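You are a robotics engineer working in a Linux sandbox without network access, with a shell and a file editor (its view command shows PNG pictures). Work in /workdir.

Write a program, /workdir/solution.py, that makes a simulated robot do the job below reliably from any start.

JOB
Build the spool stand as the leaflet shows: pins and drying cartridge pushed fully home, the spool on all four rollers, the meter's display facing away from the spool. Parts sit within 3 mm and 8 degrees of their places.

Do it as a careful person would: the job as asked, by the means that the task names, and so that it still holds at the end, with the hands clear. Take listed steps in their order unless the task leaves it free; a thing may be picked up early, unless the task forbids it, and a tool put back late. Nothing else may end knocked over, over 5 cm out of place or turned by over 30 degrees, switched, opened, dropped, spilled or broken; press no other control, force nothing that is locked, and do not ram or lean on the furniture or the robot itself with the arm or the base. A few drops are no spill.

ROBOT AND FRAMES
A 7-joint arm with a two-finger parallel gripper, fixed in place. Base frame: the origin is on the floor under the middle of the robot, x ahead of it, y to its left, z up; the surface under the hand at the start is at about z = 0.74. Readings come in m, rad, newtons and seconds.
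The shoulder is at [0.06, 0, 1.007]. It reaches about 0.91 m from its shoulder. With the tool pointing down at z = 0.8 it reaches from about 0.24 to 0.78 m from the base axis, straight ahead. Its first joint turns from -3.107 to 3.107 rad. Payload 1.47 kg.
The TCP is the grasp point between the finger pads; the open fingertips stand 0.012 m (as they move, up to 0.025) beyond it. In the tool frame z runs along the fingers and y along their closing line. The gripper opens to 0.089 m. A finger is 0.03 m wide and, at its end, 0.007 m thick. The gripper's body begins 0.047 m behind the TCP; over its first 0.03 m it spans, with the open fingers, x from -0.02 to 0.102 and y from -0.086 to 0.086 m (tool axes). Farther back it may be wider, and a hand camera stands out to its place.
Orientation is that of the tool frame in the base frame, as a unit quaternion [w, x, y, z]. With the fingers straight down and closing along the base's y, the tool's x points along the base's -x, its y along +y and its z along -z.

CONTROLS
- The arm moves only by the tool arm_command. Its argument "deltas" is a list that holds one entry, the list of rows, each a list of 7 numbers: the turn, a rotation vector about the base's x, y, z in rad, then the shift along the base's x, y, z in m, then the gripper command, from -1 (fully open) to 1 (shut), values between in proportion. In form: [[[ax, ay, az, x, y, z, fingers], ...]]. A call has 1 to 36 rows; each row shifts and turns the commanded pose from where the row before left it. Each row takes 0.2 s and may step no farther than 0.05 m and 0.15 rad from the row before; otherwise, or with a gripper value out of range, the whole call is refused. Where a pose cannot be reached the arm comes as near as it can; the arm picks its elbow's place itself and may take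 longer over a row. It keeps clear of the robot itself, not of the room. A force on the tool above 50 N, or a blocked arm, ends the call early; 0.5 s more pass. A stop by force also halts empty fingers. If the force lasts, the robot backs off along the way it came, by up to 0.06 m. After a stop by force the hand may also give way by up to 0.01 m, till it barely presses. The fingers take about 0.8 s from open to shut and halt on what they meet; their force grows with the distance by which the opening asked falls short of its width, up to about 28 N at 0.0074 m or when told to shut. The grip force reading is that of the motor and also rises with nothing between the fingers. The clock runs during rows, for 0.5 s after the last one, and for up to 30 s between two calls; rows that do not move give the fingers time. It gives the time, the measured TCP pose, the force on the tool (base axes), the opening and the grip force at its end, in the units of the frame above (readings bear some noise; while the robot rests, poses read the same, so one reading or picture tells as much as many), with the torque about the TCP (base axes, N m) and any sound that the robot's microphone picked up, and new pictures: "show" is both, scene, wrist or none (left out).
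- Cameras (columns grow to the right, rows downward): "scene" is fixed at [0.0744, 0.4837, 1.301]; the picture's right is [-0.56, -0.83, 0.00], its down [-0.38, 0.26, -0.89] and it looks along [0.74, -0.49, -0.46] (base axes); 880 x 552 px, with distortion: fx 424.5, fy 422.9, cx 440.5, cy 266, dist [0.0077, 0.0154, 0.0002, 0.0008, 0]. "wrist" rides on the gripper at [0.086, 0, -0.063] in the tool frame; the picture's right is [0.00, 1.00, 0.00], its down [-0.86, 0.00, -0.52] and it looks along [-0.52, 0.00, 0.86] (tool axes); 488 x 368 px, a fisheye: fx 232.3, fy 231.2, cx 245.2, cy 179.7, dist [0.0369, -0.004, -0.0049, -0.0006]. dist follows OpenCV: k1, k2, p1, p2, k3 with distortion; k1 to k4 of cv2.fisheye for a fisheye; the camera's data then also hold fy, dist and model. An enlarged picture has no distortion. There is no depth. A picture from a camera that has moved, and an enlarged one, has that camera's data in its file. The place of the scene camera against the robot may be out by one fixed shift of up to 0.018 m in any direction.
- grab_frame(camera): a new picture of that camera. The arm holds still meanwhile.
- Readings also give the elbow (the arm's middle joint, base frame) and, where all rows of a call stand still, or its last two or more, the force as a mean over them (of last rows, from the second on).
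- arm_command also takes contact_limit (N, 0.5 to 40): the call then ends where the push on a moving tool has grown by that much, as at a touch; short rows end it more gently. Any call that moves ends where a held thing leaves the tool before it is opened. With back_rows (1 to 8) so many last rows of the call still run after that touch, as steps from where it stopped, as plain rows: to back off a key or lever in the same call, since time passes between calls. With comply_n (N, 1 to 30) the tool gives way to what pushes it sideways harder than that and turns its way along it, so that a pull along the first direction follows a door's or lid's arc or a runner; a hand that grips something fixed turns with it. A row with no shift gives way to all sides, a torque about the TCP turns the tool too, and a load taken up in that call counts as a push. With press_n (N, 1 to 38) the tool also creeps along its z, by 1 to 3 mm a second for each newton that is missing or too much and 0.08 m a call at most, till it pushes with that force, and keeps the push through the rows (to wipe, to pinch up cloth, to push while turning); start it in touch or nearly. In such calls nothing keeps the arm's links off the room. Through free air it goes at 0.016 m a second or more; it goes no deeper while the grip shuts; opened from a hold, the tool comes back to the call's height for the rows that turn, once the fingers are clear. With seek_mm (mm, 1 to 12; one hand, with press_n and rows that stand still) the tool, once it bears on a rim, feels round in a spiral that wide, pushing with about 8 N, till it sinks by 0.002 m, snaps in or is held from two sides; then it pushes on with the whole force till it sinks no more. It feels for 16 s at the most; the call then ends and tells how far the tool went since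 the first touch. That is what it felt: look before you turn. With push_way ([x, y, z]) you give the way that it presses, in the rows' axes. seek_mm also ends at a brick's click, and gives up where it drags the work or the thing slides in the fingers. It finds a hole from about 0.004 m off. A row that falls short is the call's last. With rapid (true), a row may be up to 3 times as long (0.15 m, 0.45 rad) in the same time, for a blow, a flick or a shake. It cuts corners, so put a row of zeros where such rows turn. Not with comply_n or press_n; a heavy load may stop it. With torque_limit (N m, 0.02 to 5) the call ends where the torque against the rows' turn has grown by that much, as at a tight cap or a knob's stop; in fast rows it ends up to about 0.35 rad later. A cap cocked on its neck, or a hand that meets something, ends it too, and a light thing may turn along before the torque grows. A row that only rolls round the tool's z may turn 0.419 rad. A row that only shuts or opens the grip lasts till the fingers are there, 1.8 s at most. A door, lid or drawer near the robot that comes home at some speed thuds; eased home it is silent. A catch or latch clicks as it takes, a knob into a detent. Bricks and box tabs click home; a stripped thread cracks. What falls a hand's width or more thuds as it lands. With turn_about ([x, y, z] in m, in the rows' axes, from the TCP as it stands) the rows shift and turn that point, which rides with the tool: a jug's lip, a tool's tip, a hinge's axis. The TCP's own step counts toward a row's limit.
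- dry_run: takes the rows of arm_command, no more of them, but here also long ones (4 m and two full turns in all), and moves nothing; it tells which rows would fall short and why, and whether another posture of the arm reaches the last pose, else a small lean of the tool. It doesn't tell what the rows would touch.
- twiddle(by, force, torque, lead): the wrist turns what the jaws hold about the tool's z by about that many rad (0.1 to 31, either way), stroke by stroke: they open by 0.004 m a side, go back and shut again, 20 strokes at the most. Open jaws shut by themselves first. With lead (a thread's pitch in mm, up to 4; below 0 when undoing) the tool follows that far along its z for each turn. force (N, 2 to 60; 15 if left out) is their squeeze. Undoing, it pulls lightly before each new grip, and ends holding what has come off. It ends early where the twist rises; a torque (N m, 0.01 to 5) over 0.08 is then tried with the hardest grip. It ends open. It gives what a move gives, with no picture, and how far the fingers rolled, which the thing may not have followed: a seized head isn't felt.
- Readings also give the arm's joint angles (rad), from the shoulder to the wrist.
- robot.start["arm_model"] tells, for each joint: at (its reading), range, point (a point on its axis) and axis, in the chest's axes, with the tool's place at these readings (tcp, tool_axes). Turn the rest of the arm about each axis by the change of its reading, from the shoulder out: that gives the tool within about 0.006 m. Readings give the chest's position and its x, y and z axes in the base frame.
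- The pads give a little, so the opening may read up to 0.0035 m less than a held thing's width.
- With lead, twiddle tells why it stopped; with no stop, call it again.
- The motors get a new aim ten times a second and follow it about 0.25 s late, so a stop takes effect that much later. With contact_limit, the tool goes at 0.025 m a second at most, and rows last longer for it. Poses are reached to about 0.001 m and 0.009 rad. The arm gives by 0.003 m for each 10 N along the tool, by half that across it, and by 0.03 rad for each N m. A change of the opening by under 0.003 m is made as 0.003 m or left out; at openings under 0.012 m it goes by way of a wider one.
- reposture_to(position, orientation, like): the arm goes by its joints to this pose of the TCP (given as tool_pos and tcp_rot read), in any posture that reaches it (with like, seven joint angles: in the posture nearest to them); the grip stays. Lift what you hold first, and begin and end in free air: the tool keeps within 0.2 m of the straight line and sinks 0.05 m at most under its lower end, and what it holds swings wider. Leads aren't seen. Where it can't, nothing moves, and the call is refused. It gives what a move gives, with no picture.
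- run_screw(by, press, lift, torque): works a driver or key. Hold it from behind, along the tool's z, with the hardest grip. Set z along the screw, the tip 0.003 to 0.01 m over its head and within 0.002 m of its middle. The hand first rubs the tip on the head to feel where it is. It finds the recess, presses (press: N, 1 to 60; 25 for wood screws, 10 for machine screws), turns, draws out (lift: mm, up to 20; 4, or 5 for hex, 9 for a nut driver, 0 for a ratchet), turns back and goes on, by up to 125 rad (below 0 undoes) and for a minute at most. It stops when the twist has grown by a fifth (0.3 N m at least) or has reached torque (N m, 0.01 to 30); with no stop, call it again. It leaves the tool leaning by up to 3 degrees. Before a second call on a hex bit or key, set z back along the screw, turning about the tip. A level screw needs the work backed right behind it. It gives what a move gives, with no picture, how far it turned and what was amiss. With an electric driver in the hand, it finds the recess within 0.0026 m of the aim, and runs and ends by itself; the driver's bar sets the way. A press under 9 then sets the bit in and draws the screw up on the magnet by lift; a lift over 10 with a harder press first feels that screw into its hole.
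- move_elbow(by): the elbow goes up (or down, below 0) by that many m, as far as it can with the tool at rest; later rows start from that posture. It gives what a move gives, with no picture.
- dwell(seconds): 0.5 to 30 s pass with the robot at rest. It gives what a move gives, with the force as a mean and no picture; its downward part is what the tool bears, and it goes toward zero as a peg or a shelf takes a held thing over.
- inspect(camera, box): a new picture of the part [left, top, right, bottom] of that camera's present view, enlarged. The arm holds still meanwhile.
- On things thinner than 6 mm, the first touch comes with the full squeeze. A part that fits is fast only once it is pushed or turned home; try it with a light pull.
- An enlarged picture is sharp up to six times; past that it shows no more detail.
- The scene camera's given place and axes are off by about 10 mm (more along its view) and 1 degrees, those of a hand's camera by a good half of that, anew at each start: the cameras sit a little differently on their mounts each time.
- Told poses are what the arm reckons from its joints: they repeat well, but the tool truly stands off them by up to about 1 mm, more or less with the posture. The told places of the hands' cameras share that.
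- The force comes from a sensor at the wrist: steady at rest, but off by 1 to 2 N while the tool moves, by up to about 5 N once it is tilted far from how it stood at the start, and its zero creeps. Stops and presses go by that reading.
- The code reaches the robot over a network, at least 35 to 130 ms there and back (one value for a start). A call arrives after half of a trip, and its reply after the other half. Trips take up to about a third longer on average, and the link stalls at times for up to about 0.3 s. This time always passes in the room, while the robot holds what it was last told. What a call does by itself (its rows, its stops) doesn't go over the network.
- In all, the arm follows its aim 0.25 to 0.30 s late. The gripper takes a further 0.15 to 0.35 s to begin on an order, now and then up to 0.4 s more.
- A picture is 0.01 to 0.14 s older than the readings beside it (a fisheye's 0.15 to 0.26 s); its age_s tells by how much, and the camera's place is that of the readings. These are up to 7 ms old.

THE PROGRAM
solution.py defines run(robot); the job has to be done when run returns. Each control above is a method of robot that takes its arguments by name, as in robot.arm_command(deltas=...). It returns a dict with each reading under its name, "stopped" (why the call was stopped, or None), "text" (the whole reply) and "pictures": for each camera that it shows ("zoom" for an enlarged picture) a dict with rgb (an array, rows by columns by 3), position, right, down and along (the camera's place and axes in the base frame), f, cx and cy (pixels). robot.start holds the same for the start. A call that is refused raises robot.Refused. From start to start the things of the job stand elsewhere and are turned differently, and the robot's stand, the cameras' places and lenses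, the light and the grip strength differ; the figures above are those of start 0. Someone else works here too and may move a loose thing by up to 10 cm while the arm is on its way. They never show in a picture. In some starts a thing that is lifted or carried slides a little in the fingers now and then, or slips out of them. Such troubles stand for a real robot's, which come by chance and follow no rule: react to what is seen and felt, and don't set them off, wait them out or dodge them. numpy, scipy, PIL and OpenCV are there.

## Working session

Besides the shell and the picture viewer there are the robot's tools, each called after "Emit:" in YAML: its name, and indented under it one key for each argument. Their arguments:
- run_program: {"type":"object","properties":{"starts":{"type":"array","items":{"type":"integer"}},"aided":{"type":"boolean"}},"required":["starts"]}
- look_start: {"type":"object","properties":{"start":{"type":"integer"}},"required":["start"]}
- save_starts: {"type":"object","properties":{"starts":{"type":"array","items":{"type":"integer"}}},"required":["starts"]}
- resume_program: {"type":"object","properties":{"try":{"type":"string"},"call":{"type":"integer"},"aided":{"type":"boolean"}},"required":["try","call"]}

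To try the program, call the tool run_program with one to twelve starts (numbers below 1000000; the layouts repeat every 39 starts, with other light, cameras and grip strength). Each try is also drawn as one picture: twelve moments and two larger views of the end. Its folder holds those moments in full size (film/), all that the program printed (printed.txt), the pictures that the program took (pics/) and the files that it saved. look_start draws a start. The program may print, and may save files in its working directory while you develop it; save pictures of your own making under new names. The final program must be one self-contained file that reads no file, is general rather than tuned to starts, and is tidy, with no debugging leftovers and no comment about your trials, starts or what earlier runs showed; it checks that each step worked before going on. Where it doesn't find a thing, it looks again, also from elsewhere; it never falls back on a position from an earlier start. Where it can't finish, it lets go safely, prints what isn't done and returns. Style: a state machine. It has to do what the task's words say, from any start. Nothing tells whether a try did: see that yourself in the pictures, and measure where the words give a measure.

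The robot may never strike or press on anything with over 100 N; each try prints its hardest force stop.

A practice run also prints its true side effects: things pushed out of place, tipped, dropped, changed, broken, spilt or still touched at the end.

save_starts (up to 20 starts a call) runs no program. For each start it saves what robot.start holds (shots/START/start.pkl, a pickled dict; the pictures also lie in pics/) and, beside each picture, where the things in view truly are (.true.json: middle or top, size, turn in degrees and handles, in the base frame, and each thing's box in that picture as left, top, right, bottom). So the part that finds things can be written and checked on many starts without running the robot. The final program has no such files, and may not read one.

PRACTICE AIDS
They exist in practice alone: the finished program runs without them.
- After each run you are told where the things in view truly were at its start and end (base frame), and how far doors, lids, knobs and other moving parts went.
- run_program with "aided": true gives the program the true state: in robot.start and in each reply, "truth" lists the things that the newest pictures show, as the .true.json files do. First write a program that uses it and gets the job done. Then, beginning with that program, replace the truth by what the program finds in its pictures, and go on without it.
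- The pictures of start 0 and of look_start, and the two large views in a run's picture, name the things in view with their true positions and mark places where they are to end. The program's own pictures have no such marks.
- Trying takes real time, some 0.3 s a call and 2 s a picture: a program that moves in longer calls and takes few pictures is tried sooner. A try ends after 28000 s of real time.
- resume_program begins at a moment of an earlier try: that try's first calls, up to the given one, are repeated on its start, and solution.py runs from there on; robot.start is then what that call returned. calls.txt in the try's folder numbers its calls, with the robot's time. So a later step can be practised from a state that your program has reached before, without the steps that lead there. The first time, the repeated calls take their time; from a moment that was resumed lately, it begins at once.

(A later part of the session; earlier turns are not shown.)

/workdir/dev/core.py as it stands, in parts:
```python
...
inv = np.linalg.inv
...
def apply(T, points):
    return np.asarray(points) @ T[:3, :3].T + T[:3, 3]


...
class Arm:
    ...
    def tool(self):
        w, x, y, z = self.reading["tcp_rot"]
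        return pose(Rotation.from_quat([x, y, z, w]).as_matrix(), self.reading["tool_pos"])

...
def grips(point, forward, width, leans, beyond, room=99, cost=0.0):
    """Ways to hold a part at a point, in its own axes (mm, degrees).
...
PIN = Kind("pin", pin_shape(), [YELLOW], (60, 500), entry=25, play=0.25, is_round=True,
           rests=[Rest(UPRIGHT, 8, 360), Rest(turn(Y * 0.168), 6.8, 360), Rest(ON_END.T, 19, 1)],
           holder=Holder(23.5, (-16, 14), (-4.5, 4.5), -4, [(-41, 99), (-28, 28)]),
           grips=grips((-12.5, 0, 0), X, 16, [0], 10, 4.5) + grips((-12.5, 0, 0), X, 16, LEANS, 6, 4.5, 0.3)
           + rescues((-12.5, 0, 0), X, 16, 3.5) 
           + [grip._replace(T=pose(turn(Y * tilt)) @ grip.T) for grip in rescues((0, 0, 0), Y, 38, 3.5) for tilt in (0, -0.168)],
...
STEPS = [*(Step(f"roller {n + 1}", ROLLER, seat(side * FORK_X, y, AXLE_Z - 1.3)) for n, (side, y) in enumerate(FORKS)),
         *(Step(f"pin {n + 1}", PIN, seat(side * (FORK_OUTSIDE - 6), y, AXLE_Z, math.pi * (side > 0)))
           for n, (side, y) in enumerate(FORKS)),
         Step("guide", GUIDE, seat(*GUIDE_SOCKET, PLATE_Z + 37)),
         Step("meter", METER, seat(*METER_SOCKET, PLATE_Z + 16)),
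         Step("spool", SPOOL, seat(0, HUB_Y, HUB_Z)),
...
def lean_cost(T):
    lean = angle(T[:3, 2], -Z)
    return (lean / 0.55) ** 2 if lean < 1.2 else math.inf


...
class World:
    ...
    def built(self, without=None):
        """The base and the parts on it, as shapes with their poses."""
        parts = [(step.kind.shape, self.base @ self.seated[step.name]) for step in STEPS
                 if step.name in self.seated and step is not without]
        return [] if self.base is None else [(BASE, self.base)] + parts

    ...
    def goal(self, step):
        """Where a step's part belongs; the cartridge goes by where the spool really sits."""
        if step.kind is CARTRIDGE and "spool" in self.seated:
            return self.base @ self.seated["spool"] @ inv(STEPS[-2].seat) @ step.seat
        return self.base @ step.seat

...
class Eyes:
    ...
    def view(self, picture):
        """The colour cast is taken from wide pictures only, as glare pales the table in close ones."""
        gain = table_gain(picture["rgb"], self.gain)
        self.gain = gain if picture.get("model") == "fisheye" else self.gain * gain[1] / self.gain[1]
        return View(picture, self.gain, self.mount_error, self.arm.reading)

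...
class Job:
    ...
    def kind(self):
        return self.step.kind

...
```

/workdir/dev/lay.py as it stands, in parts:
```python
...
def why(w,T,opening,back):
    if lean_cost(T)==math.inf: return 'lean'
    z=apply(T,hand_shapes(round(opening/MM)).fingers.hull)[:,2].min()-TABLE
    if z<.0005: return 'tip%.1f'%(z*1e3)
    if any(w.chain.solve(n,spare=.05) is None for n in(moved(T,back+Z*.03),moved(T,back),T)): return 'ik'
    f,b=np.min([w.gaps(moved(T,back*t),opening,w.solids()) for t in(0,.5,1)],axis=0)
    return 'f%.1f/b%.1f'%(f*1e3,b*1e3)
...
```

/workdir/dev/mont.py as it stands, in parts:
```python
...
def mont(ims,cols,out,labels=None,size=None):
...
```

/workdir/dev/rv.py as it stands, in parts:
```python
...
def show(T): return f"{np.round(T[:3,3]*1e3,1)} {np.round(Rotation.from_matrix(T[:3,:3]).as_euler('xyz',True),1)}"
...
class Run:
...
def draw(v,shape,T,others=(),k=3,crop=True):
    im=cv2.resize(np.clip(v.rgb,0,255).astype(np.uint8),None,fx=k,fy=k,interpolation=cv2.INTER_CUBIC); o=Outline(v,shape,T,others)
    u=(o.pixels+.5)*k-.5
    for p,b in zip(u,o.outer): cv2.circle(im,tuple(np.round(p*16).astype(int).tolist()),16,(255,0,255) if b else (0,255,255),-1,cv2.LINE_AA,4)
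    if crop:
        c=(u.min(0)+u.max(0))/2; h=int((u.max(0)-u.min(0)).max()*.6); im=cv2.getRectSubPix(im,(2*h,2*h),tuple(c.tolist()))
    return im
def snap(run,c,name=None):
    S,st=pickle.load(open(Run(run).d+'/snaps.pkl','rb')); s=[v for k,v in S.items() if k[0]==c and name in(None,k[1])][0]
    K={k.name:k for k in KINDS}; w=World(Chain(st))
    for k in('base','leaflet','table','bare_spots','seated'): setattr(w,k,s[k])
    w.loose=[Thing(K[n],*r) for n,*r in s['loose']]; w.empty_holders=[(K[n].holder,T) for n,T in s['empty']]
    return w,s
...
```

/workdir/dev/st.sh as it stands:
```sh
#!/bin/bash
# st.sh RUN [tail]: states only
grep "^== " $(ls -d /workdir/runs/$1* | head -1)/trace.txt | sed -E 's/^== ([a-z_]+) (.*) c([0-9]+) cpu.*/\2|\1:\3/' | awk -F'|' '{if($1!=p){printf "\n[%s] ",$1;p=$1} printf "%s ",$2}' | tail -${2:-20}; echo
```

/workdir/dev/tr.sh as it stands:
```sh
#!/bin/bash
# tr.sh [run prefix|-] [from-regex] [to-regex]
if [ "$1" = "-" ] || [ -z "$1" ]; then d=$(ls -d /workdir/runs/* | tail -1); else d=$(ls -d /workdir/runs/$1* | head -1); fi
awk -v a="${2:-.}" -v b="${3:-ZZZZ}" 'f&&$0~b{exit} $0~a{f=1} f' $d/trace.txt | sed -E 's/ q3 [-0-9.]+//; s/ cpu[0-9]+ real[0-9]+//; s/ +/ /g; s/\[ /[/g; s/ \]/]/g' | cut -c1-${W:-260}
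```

```bash
cd /workdir; W=190 dev/tr.sh 028_start19 "== reach pin 2" "== park" | head -30; dev/st.sh 028_start37 2; W=190 dev/tr.sh 028_start37 "== reach pin 4" "== park" | grep -v "^ c.* e \[" | head -40
```

```text
== reach pin 2 c158
 c159 t365 1 [480.6 443.7 861.8] e [0.1 0.4 -0.2] 12 F [-0.1, 0.1, 0.3] w28.4/0 q7 0.6 
 c160 t367 10 [222.9 497.7 861.6] e [0.4 0.2 -0.4] 10 F [-0.1, -0.3, 0.4] w28.4/0 q7 1.8 
 c161 t370 2 [222.3 497.8 828.5] e [-0.2 0.3 -0.2] 12 F [0.0, 0.0, 0.4] w28.4/0 q7 1.8 
 #94 refit pin [241.7 483.5 763.4] [-0. -0. -36.1] d [-0.1 0.3 -0.1 -0. -0. 76.1] m1.34 s0.92 c1.00 seen0.99 = 1.42
== grasp pin 2 c162
 c163 t373 5 [222.8 497.8 778.2] e [0.5 0.2 -0.5] 16 F [0.1, 0.2, 0.1] w28.4/0 q7 1.8 
 c164 t375 1 [222.7 497.7 778.2] e [0.4 0.1 -0.5] 16 F [-0.1, 0.1, 0.3] w15.5/17 q7 1.8 
== carry pin 2 c164 held [24. 0. 15.3] [180. 0. -0.]
 c165 t381 26 [500.6 330.5 799.5] e [0.2 0.2 -0.2] 10 F [-0.2, 0.0, 0.3] w15.5/16 q7 -1.0 
 #95 sight_held pin [496.7 354. 784.1] [-0.1 0.4 99.5] d [-0. -0. 0.1 0. 0. 0.] m1.28 s0.39 c0.71 seen0.91 = 0.74
 #96 sight_held pin [496.8 352.5 782.7] [-0.1 2.3 99.6] d [0. -1. -0.5 2.1 0.4 0.9] m1.31 s0.48 c0.73 seen0.89 = 0.84
 #97 sight_held pin [497.3 349.5 778.5] [-0.1 11.6 99.6] d [0.1 -0.9 -0.9 15.2 2.6 1.5] m1.37 s0.56 c0.66 seen0.85 = 0.89
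== set_down pin 2 c166 held [24. 0. 15.3] [180. 0. -0.]
== give_up pin 2 c166 held [24. 0. 15.3] [180. 0. -0.]
 c167 t384 4 [500.3 330.7 799.8] e [-0.1 0.4 0.1] 8 F [0.0, -0.2, 0.1] w15.5/17 q7 -1.0 
 c168 t385 2 [500.5 330.9 791.8] e [0.1 0.6 0.1] 6 F [0.0, -0.1, 0.3] w15.5/17 q7 -1.0 
 c169 t389 14 [500.8 331.1 769.9] e [0.4 0.8 0.] 6 F [-0.3, 0.0, 1.0] w15.5/16 q7 -1.0 STOP
 c170 t390 1 [500.7 331. 769.9] e [0.3 0.7 0.] 6 F [-0.4, -0.3, 0.6] w27.7/0 q7 -1.0 
 c171 t392 5 [500.9 330.3 820.2] e [0.5 -0.1 0.3] 6 F [-0.2, -0.1, 0.1] w27.7/0 q7 -1.0 
[pin 3] reach:208 grasp:212 carry:214 align:216 slide_in:218 release:227 check:229 press_home:230 check:237 choose:238 
[pin 4] reach:238 grasp:243 carry:245 set_down:245 survey:249 choose:262 reach:262 grasp:266 carry:268 set_down:268 survey:274 choose:287 reach:287 grasp:291 carry:293 set_down:293 survey:297 choose:317 reach:317 grasp:321 carry:323 set_down:323 survey:327 choose:348 reach:348 grasp:352 carry:354 set_down:354 give_up:354 park:359 report:360 
== reach pin 4 c238
 #128 refit pin [208.9 494.4 763.3] [0. -0. -29.5] d [0.3 -0.2 -0.2 -0. -0. -67.4] m1.53 s0.99 c1.00 seen1.00 = 1.49
== grasp pin 4 c243
== carry pin 4 c245 held [-24. 0. 19.3] [-180. -0. 180.]
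== set_down pin 4 c245 held [-24. 0. 19.3] [-180. -0. 180.]
== survey pin 4 c249
 #129 find_base base [505.5 410.3 740.2] [-0. -0. -52.2] d [7.5 20.3 0.2 -0.2 -0.1 -73.4] m0.84 s0.72 c0.78 seen1.00 = 1.11
 leaflet [610. 610. 740.] [0. 0. -48.]
 #133 identify pin [130.6 580.4 748.] [-0. -0. -89.6] d [1.2 -0.2 -0. -0. 0. -27.8] m1.55 s0.90 c1.00 seen1.00 = 1.40
 settled True stored False others [(1.4, 8), (1.19, 7), (1.19, 7), (0.97, 19)]
 #134 identify pin [130.5 580.4 747.8] [0. 0. -89.6] d [1.4 -0.1 0.1 0. -0. 41.9] m1.60 s0.93 c1.00 seen1.00 = 1.43
 settled True stored False others [(1.42, 8), (1.04, 6), (1.02, 6), (0.72, 20)]
== choose pin 4 c262
== reach pin 4 c262
 #135 refit pin [130.5 580.1 747.7] [0. 0. -89.6] d [-0.1 -0.4 -0.1 0. 0. -69.6] m1.48 s0.97 c1.00 seen1.00 = 1.47
== grasp pin 4 c266
== carry pin 4 c268 held [-24. -0. 19.3] [-180. 0. -180.]
== set_down pin 4 c268 held [-24. -0. 19.3] [-180. 0. -180.]
== survey pin 4 c274
 #136 find_base base [503.9 413.1 740.7] [0. -0. -52.7] d [21.9 4. 0.7 -0.2 -0.3 21.9] m1.26 s0.69 c0.80 seen1.00 = 1.09
 leaflet [610. 610. 740.] [0. 0. -48.]
 #140 identify pin [398.9 490.3 748.] [0. -0. 45.1] d [0.4 -0.1 -0. 0. -0. -50.4] m1.54 s0.91 c0.99 seen1.00 = 1.40
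 settled True stored False others [(1.4, 8), (1.21, 7), (1.2, 7), (0.81, 23)]
 #141 identify pin [398.5 489.8 746.8] [-0. 0. 45.3] d [0.2 -0.5 -0.8 -0. 0. 22.9] m1.57 s0.82 c0.84 seen1.00 = 1.23
 settled True stored False others [(1.04, 6), (1.04, 6), (0.82, 8), (0.66, 19)]
== choose pin 4 c287
== reach pin 4 c287
 #142 refit pin [398.8 489.8 747.] [-0. 0. 45.] d [0.3 -0.1 0.2 -0. 0. -4.9] m1.70 s0.97 c0.98 seen1.00 = 1.46
== grasp pin 4 c291
== carry pin 4 c293 held [12.5 -0. 21.8] [180. 0. 0.]
== set_down pin 4 c293 held [12.5 -0. 21.8] [180. 0. 0.]
== survey pin 4 c297
 #143 find_base base [503.9 412.7 740.6] [-0. -0. -53.2] d [26.7 2.2 0.6 -0.1 -0.1 14.8] m1.24 s0.71 c0.77 seen0.97 = 1.10
 leaflet [610. 610. 740.] [0. 0. -48.]
 #149 identify pin [247.8 639.5 748.] [-0. 0. -89.3] d [-1.3 0. -0. 0. 0. -92.8] m1.32 s0.96 c0.95 seen1.00 = 1.44
 settled True stored False others [(1.44, 8), (1.07, 7), (1.01, 7), (0.83, 23)]
 #150 identify pin [248. 639.4 747.6] [-0. -0. -89.5] d [1.4 -0.2 -0.4 -0.1 0. 42.9] m1.52 s0.95 c0.98 seen1.00 = 1.44
 settled True stored False others [(1.44, 8), (1.02, 6), (1.0, 6), (0.93, 9)]
== choose pin 4 c317
== reach pin 4 c317
```

```bash
cd /workdir/dev; grep -h "sight_held pin" ../runs/028_start19/trace.txt | cut -c1-20,100-170; cat > t19.py <<'E'
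from lay import *
R=Run('028_start19'); w,s=snap('028_start19',164,'carry'); v=R.view(95); T=v.tool@s['held']
ims=[np.clip(v.rgb,0,255).astype(np.uint8),draw(v,PIN.shape,T,w.built(),4)]
i=[e[1] for e in R.L if e[0]==135][0]; v=R.view(i); w1,s=snap('028_start19',133,'carry'); ims+=[draw(v,PIN.shape,v.tool@s['held'],w.built(),4)]
mont(ims,3,'a.png',['']*3,450)
w,s=snap('028_start37',245,'carry'); goal=w.goal(STEPS[7]); print(show(w.base),[(t.kind.name,np.round(apply(inv(w.base),t.T[:3,3])*1e3)) for t in w.loose])
for g in PIN.grips[:6]: print([why(w,T,g.opening,-goal[:3,0]*.037) for tw in PIN.twins if lean_cost(T:=goal@tw@g.T)<1])
print(show(snap('028_start37',238,'reach')[0].base))
E
python3 t19.py; grep "sight_base" ../runs/028_start37/trace.txt | awk '{print $4,$5,$6}' | uniq | awk 'NR%4==0' | tr '\n' ' '
```

```text
   #74 sight_held pi23 s0.61 c0.58 seen0.84 = 0.90
   #75 sight_held pi23 s0.79 c0.67 seen0.89 = 1.12
   #76 sight_held pi23 s0.78 c0.66 seen0.89 = 1.11
   #78 sight_held pi23 s0.86 c0.85 seen0.89 = 1.29
   #81 sight_held pi22 s0.82 c0.83 seen0.80 = 1.23
   #83 sight_held pi20 s0.75 c0.81 seen0.71 = 1.15
   #84 sight_held pi37 s0.79 c0.81 seen0.71 = 1.20
   #85 sight_held pi    1.5] m1.07 s0.80 c0.81 seen0.71 = 1.21
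   #87 sight_held pi07 s0.82 c0.82 seen0.65 = 1.23
   #89 sight_held pi25 s0.80 c0.84 seen0.66 = 1.22
   #95 sight_held pis0.39 c0.71 seen0.91 = 0.74
   #96 sight_held pis0.48 c0.73 seen0.89 = 0.84
   #97 sight_held pis0.56 c0.66 seen0.85 = 0.89
[504.9 411.1 740. [504.7 410.9 740.2] [505.1 410.7 740.1] [505.1 410.7 740. [505.1 411.5 740. [505.2 411.6 740.1] [504.9 411.8 740.2] [504.8 412. 740.3] [503.9 411.9 739.9] [504.2 411.3 740.3] Traceback (most recent call last):
  File "/workdir/dev/t19.py", line 4, in <module>
    i=[e[1] for e in R.L if e[0]==135][0]; v=R.view(i); w1,s=snap('028_start19',133,'carry'); ims+=[draw(v,PIN.shape,v.tool@s['held'],w.built(),4)]
      ~~~~~~~~~~~~~~~~~~~~~~~~~~~~~~~~^^^
IndexError: list index out of range
```

View /workdir/dev/a.png

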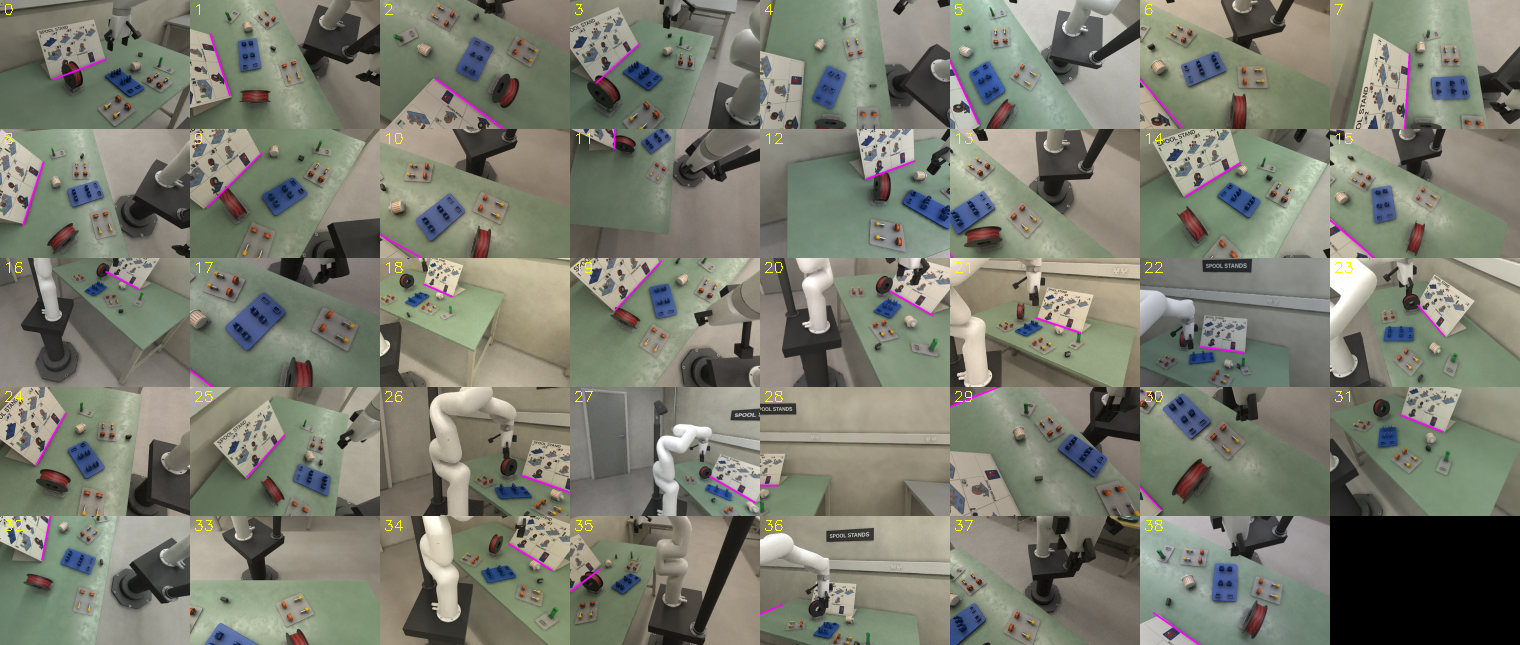

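```bash
cd /workdir/dev; sed -i 's/^i=\[e\[1\].*v=R.view(i);/v=R.view(74);/' t19.py; python3 t19.py; W=150 ./tr.sh 028_start37 "== draw_base" "== choose" | head -24
```

```text
[504.1 410.6 740. ] [ -0.   -0.  -52.6] [('spool', array([-238.,   43.,   86.])), ('cartridge', array([107.,  37.,  36.])), ('guide', array([286.,  -4.,  41.])), ('meter', array([326., 137.,  16.]))]
['f-14.8/b7.1', 'f-13.7/b8.5', 'ik', 'ik', 'f-18.0/b-10.9', 'f-17.0/b-4.4', 'f-16.3/b2.1']
['f-14.8/b7.1', 'f-15.0/b8.5', 'ik', 'ik', 'f-18.2/b-9.8', 'f-17.2/b-4.4', 'f-16.3/b2.1']
['f-12.5/b9.0', 'ik', 'ik', 'ik', 'f-18.2/b-7.2', 'f-16.9/b-0.6', 'f-15.0/b5.9']
['f-13.7/b9.0', 'ik', 'ik', 'ik', 'f-18.1/b-7.6', 'f-16.6/b-0.6', 'f-15.0/b5.9']
['f-15.7/b1.1', 'ik', 'ik', 'f-16.7/b-7.7', 'f-17.3/b-1.5']
['f-15.7/b1.1', 'ik', 'ik', 'f-16.6/b-7.9', 'f-17.3/b-1.5']
[504.1 410.6 740. ] [ -0.   -0.  -52.6]
== draw_base roller 1 c55
 c56 t161 1 [748.9 246.5 887.] e [-0.2 0.2 -0.1] 5 F [0.1, 0.1, 0.2] w77.9/0 q7 -2.1 
 c57 t166 19 [516.9 466.8 886.6] e [-0.8 0.4 -0.5] 3 F [0.3, -0.1, -0.2] w77.9/0 q7 0.2 
 c58 t168 3 [517.5 466.3 842.7] e [-0.2 -0.1 -0.5] 3 F [0.3, 0.0, -0.2] w77.9/0 q7 0.2 
 c59 t171 5 [517.6 466.7 807.4] e [-0.1 0.3 0.4] 5 F [0.1, 0.1, 0.4] w77.9/0 q7 0.2 STOP
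 c60 t172 5 [517.4 467. 857.8] e [-0.3 0.6 0.8] 3 F [0.5, -0.1, -0.1] w77.9/0 q7 0.2 
== survey roller 1 c60
 c61 t177 18 [186.4 530.7 1093.9] e [-0.5 -0.1 0.] 5 F [0.3, -0.1, -0.3] w77.9/0 q7 0.0 
 c63 t180 10 [418.6 375.9 1094.] e [0.1 -0.3 0.1] 5 F [-0.3, -0.1, -0.1] w77.9/0 q7 0.0 
 c65 t182 10 [547.9 129. 1094.4] e [0.2 -0.5 0.5] 2 F [0.3, 0.1, -0.1] w77.9/0 q7 0.0 
 #27 find_base base [505.3 412.6 740.5] [0. -0. -52.1] d [7.2 -2.8 0.5 -0.1 -0.2 32.4] m1.42 s0.79 c1.00 seen0.83 = 1.29
 leaflet [610. 610. 740.] [0. 0. -48.]
 c67 t190 21 [458.2 471.9 1094.2] e [-0.1 0.5 0.3] 0 F [0.1, -0.2, 0.0] w77.9/0 q7 -1.0 
 c68 t195 4 [478.8 493.3 978.8] e [-0.4 0.4 0.] 3 F [0.3, -0.1, -0.1] w77.9/0 q7 -1.0 
 #31 sight_base base [504.9 411.2 740.1] [0. 0. -51.8] d [-0.4 -1.4 0.1 0.2 -0.2 -28.3] m0.94 s0.85 c0.97 seen1.00 = 1.33
```

View /workdir/dev/a.png

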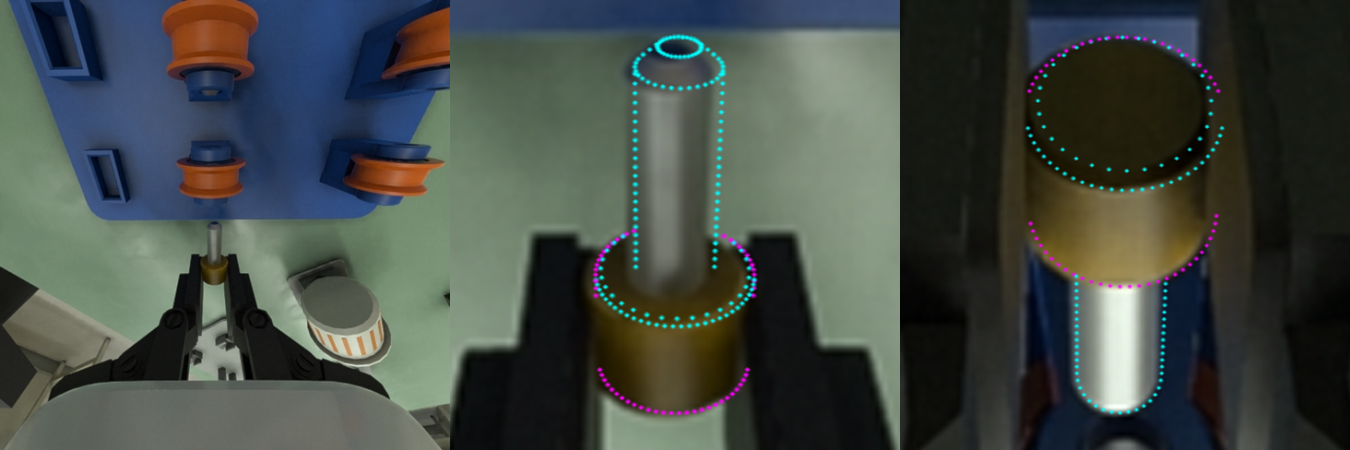

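```bash
cd /workdir; dev/st.sh 028_start36 4; W=175 dev/tr.sh 028_start36 "== align spool" "== survey cartridge" | head -50; W=150 dev/tr.sh 028_start22 "== carry cartridge" "== align"; W=170 dev/tr.sh 028_start22 "== review" "== survey" | grep -v "^ c" | awk '{print $1,$3,$4,$5,$(NF-2),$NF}' | tr '\n' ';'
```

```text
[guide] reach:239 grasp:242 carry:244 align:246 lower_in:248 release:253 check:255 choose:256 
[meter] reach:256 grasp:260 carry:262 set_down:262 survey:267 choose:283 reach:283 grasp:287 carry:289 align:291 lower_in:293 release:298 check:300 choose:301 
[spool] reach:301 grasp:305 carry:307 align:309 lower_in:311 release:314 check:316 choose:317 reach:317 grasp:321 carry:323 align:325 lower_in:327 release:330 check:332 choose:333 
[cartridge] reach:333 grasp:337 carry:339 survey:343 carry:349 survey:352 carry:360 survey:365 carry:375 survey:380 carry:390 survey:395 carry:407 survey:412 carry:422 survey:427 give_up:427 park:434 report:435 
== align spool c309 held [0.5 -0.1 54.2] [-160. -0.1 -90.3]
 c310 t632 2 [515.1 372.4 921.2] e [0.1 0.1 -0.6] 3 F [-0.6, -0.1, -3.3] w44.0/17 q7 -0.3 
 #180 sight_held spool [515.3 373. 867.1] [20. -0.1 138.4] d [0. 0. 0.1 0. 0.1 -0.9] m1.08 s0.82 c0.65 seen0.97 = 1.14
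 #181 sight_base base [531.7 391.3 740.] [-0. 0. 138.7] d [-0.1 -0.3 0. 0. -0. 0.2] m0.45 s0.77 c0.93 seen0.15 = 1.23
== lower_in spool c311 held [0.6 -0.1 54.1] [-160. -0.1 -90.2]
 c312 t634 3 [515.3 372.5 918.1] e [0.4 0.5 -0.7] 4 F [-0.5, 0.0, -3.1] w44.0/17 q7 -0.3 
 c313 t637 10 [515.2 372. 908.6] e [0.3 -0. -0.] 5 F [-0.5, 0.5, -1.7] w44.0/17 q7 -0.3 STOP
 #182 sight_base base [532. 392. 740.1] [-0. -0. 138.5] d [0.3 0.7 0.1 0. -0. -2.2] m0.29 s0.73 c0.92 seen0.09 = 1.19
 #183 sight_held spool [515.4 372.6 854.6] [20. -0. 138.4] d [-0. 0. 0. 0.1 0.1 0.] m1.03 s0.81 c0.65 seen0.97 = 1.13
== release spool c314 held [0.6 -0.1 54.] [-160. -0.1 -90.2]
 c315 t639 1 [515.2 372. 908.7] e [0.3 -0. 0.1] 4 F [-0.7, -0.1, 0.1] w55.9/0 q7 -0.3 
 c316 t641 5 [515.1 371.6 958.5] e [0.1 -0.3 -0.1] 4 F [-0.6, 0.1, -0.2] w55.9/0 q7 -0.3 
== check spool c316
 #184 sight_base base [533.3 393.5 740.1] [0. -0. 138.5] d [1.3 1.6 0.1 -0. 0. 0.] m0.63 s0.78 c0.94 seen0.19 = 1.25
 #185 sight_fitted spool [514.9 373.1 854.4] [0. -0.3 138.3] d [-1.8 -1.8 -0.3 3. 3.4 -4.8] m0.83 s0.81 c0.56 seen1.00 = 1.09
== choose spool c317
== reach spool c317
 c318 t643 1 [515.1 371.7 958.4] e [0.1 -0.2 -0.2] 4 F [-0.6, 0.0, -0.1] w55.9/0 q7 -0.3 
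 c319 t644 3 [515.6 372.9 983.4] e [0.3 0.2 -0.2] 3 F [-0.5, 0.0, 0.1] w55.9/0 q7 -0.3 
 c320 t646 2 [515.8 372.7 957.8] e [0.5 -0. -0.3] 3 F [-0.3, 0.1, 0.1] w55.9/0 q7 -0.3 
 #186 refit spool [514.9 373.2 854.1] [0. -0.3 138.2] d [-0.1 0.2 -0.3 0.8 0.9 -0.8] m1.17 s0.86 c0.63 seen1.00 = 1.17
== grasp spool c321
 c322 t649 5 [515.6 372.7 907.6] e [0.5 -0.3 -0.2] 4 F [-0.4, 0.1, -0.1] w55.9/0 q7 -0.3 
 c323 t651 1 [515.5 372.7 907.7] e [0.4 -0.3 -0.1] 4 F [-0.7, 0.1, 0.0] w44.0/17 q7 -0.3 
== carry spool c323 held [-0. -0. 53.7] [-180. 0. -90.]
 c324 t653 6 [517.5 374.9 927.9] e [0.8 0.1 -0.5] 7 F [-0.6, 0.2, -3.3] w44.0/17 q7 -0.3 
 #187 sight_held spool [517.1 374.8 874.4] [0.1 0.1 138.5] d [-0.2 -0.1 0.2 -2.7 -3. 4.9] m1.09 s0.83 c0.71 seen0.98 = 1.18
 #188 sight_base base [531.8 391.9 740.] [-0. -0. 138.7] d [-1.4 -1.7 0. 0.1 -0. 2.2] m0.74 s0.79 c0.96 seen0.23 = 1.27
== align spool c325 held [-0.2 -0.1 53.5] [-180. -0.2 -90.3]
 c326 t654 2 [515.5 372.8 921.1] e [-0.2 -0.3 -0.1] 5 F [-0.5, 0.0, -3.5] w44.0/17 q7 -0.3 
 #189 sight_held spool [515. 372.7 867.8] [0.1 0.1 138.4] d [-0.1 -0.1 0.2 -0. -0. -0.5] m1.10 s0.84 c0.66 seen0.99 = 1.17
 #190 sight_base base [533.4 393.4 740.1] [-0. -0. 138.7] d [1.6 1.6 0.1 0.1 -0. 0.7] m0.50 s0.68 c0.95 seen0.16 = 1.16
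== lower_in spool c327 held [-0.3 -0.1 53.3] [-180. -0.2 -90.3]
 c328 t656 3 [517.7 374.5 917.6] e [0.3 -0.2 -0.4] 6 F [-0.4, 0.0, -3.3] w44.0/17 q7 -0.3 
 c329 t659 10 [517.7 373.8 909.] e [0.3 -0.9 -0.] 6 F [-1.0, -0.4, -2.1] w44.0/18 q7 -0.3 STOP
 #191 sight_base base [533.4 393.3 740.1] [-0. -0. 138.6] d [-0. -0.1 0.1 0.1 -0. -1.2] m0.31 s0.75 c0.93 seen0.10 = 1.22
 #192 sight_held spool [517.2 373.7 855.7] [0.1 -0. 138.5] d [-0. 0. 0. 0.5 0.6 0.1] m1.02 s0.84 c0.65 seen0.99 = 1.16
== release spool c330 held [-0.3 -0.1 53.3] [-180. -0.2 -90.3]
 c331 t660 1 [517.9 374. 909.3] e [0.5 -0.7 0.3] 6 F [-0.6, -0.2, 0.1] w55.9/0 q7 -0.3 
 c332 t662 5 [517.7 374.2 958.8] e [0.1 -0.4 -0.2] 6 F [-0.7, 0.1, -0.2] w55.9/0 q7 -0.3 
== check spool c332
 #193 sight_base base [533.3 393.7 740.1] [-0. -0. 138.4] d [-0.2 0.3 0.1 0. 0. 31.1] m0.31 s0.74 c0.94 seen0.21 = 1.21
 #194 sight_fitted spool [515.5 372.8 854.4] [0. -0.2 138.4] d [-1.2 -2.1 -0.3 2.7 3.1 -0.9] m0.74 s0.86 c0.63 seen1.00 = 1.17
== choose spool c333
== reach cartridge c333
 c334 t665 1 [517.7 374.3 958.6] e [0.1 -0.3 -0.4] 6 F [-0.7, 0.0, -0.3] w36.0/0 q7 -0.3 
 c335 t669 17 [741.4 366.8 984.2] e [0.1 -0.8 0.2] 5 F [-0.5, 0.1, -0.3] w36.0/0 q7 0.7 
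 c336 t676 5 [741.6 367. 835.4] e [0.3 -0.6 0.1] 5 F [-0.7, -0.2, 0.0] w36.0/0 q7 0.5 
 #195 refit cartridge [723.2 421.3 775.9] [0. -0. 146.6] d [0.9 -0. 0.1 0.1 0.1 1.4] m0.77 s0.89 c0.46 seen0.92 = 1.12
== grasp cartridge c337
== carry cartridge c297 held [-36.5 0. 20.7] [180. -0. 180.]
 c298 t585 32 [424.4 613.1 969.3] e [-0.3 0.2 -0.2] 7 F [-0.7, -0.3, -1.0] w24.0/18 q7 -0.2 
 c299 t590 4 [425.1 613.1 873.1] e [0.4 0.2 0.1] 7 F [-0.4, -0.5, -0.9] w24.0/19 q7 -0.2 
 #170 sight_held cartridge [425.1 575.9 853.6] [19.9 0.2 -101.] d [-0. -0.1 0. 0. 0. -1.4] m0.84 s0.84 c0.38 seen0.56 = 1.03
 #171 sight_fitted spool [412.6 513.3 854.2] [-0. 0. 79.] d [0.1 0. -0.5 -0.2 0. -2.1] m0.27 s1.00 c0.89 seen0.08 = 1.44
== None c325  review c325;#186 base [437. 510.3 seen0.42 1.31;#187 roller [448. 487.3 seen0.59 1.30;#188 roller [455.6 527.6 seen0.00 0.00;#189 roller [369.3 502.2 seen0.52 1.22;#190 roller [377. 542.5 seen0.00 0.00;#191 pin [446.7 480.7 seen0.70 1.48;#192 pin [456.8 534. seen0.00 0.00;#193 pin [368.1 495.5 seen0.70 1.46;#194 pin [378.2 548.9 seen0.00 0.00;#195 guide [507.1 466.5 seen0.86 0.87;#196 meter [517.9 523.5 seen0.87 1.15;#197 spool [412.3 514.6 seen0.85 1.29;#198 cartridge [414.6 525.2 seen0.00 0.00;#199 base [437.5 509. seen0.45 1.30;#200 roller [456.2 526.3 seen0.13 1.30;#201 roller [377.6 541.5 seen0.00 0.00;#202 pin [457.4 532.7 seen0.00 0.00;#203 pin [378.8 547.8 seen0.00 0.00;#204 cartridge [422.1 559.6 seen0.04 0.18;#205 base [437.3 508.9 seen0.56 1.32;#206 roller [377.2 541.4 seen0.67 1.01;#207 pin [457.1 532.6 seen0.00 0.00;#208 pin [378.6 548. seen0.50 1.21;#209 cartridge [421.7 559.1 seen0.03 0.39;#210 base [437.1 509.3 seen0.37 1.35;#211 pin [456.9 533. seen0.00 0.00;#212 cartridge [414.7 524.4 seen0.00 0.00;#213 base [437.7 508.9 seen0.46 1.32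;#214 pin [457.6 532.6 seen0.00 0.00;#215 cartridge [415.4 523.9 seen0.00 0.00;== None c340  choose c340;
```

```bash
cd /workdir && wc -l src/*.py && ls
```

```text
  103 src/a_geometry.py
  207 src/b_shapes.py
  305 src/c_vision.py
  135 src/d_arm.py
  117 src/e_parts.py
  308 src/f_world.py
  178 src/g_eyes.py
  486 src/h_job.py
 1839 total
build.py
dev
pics
runs
shots
solution.py
src
start0
```

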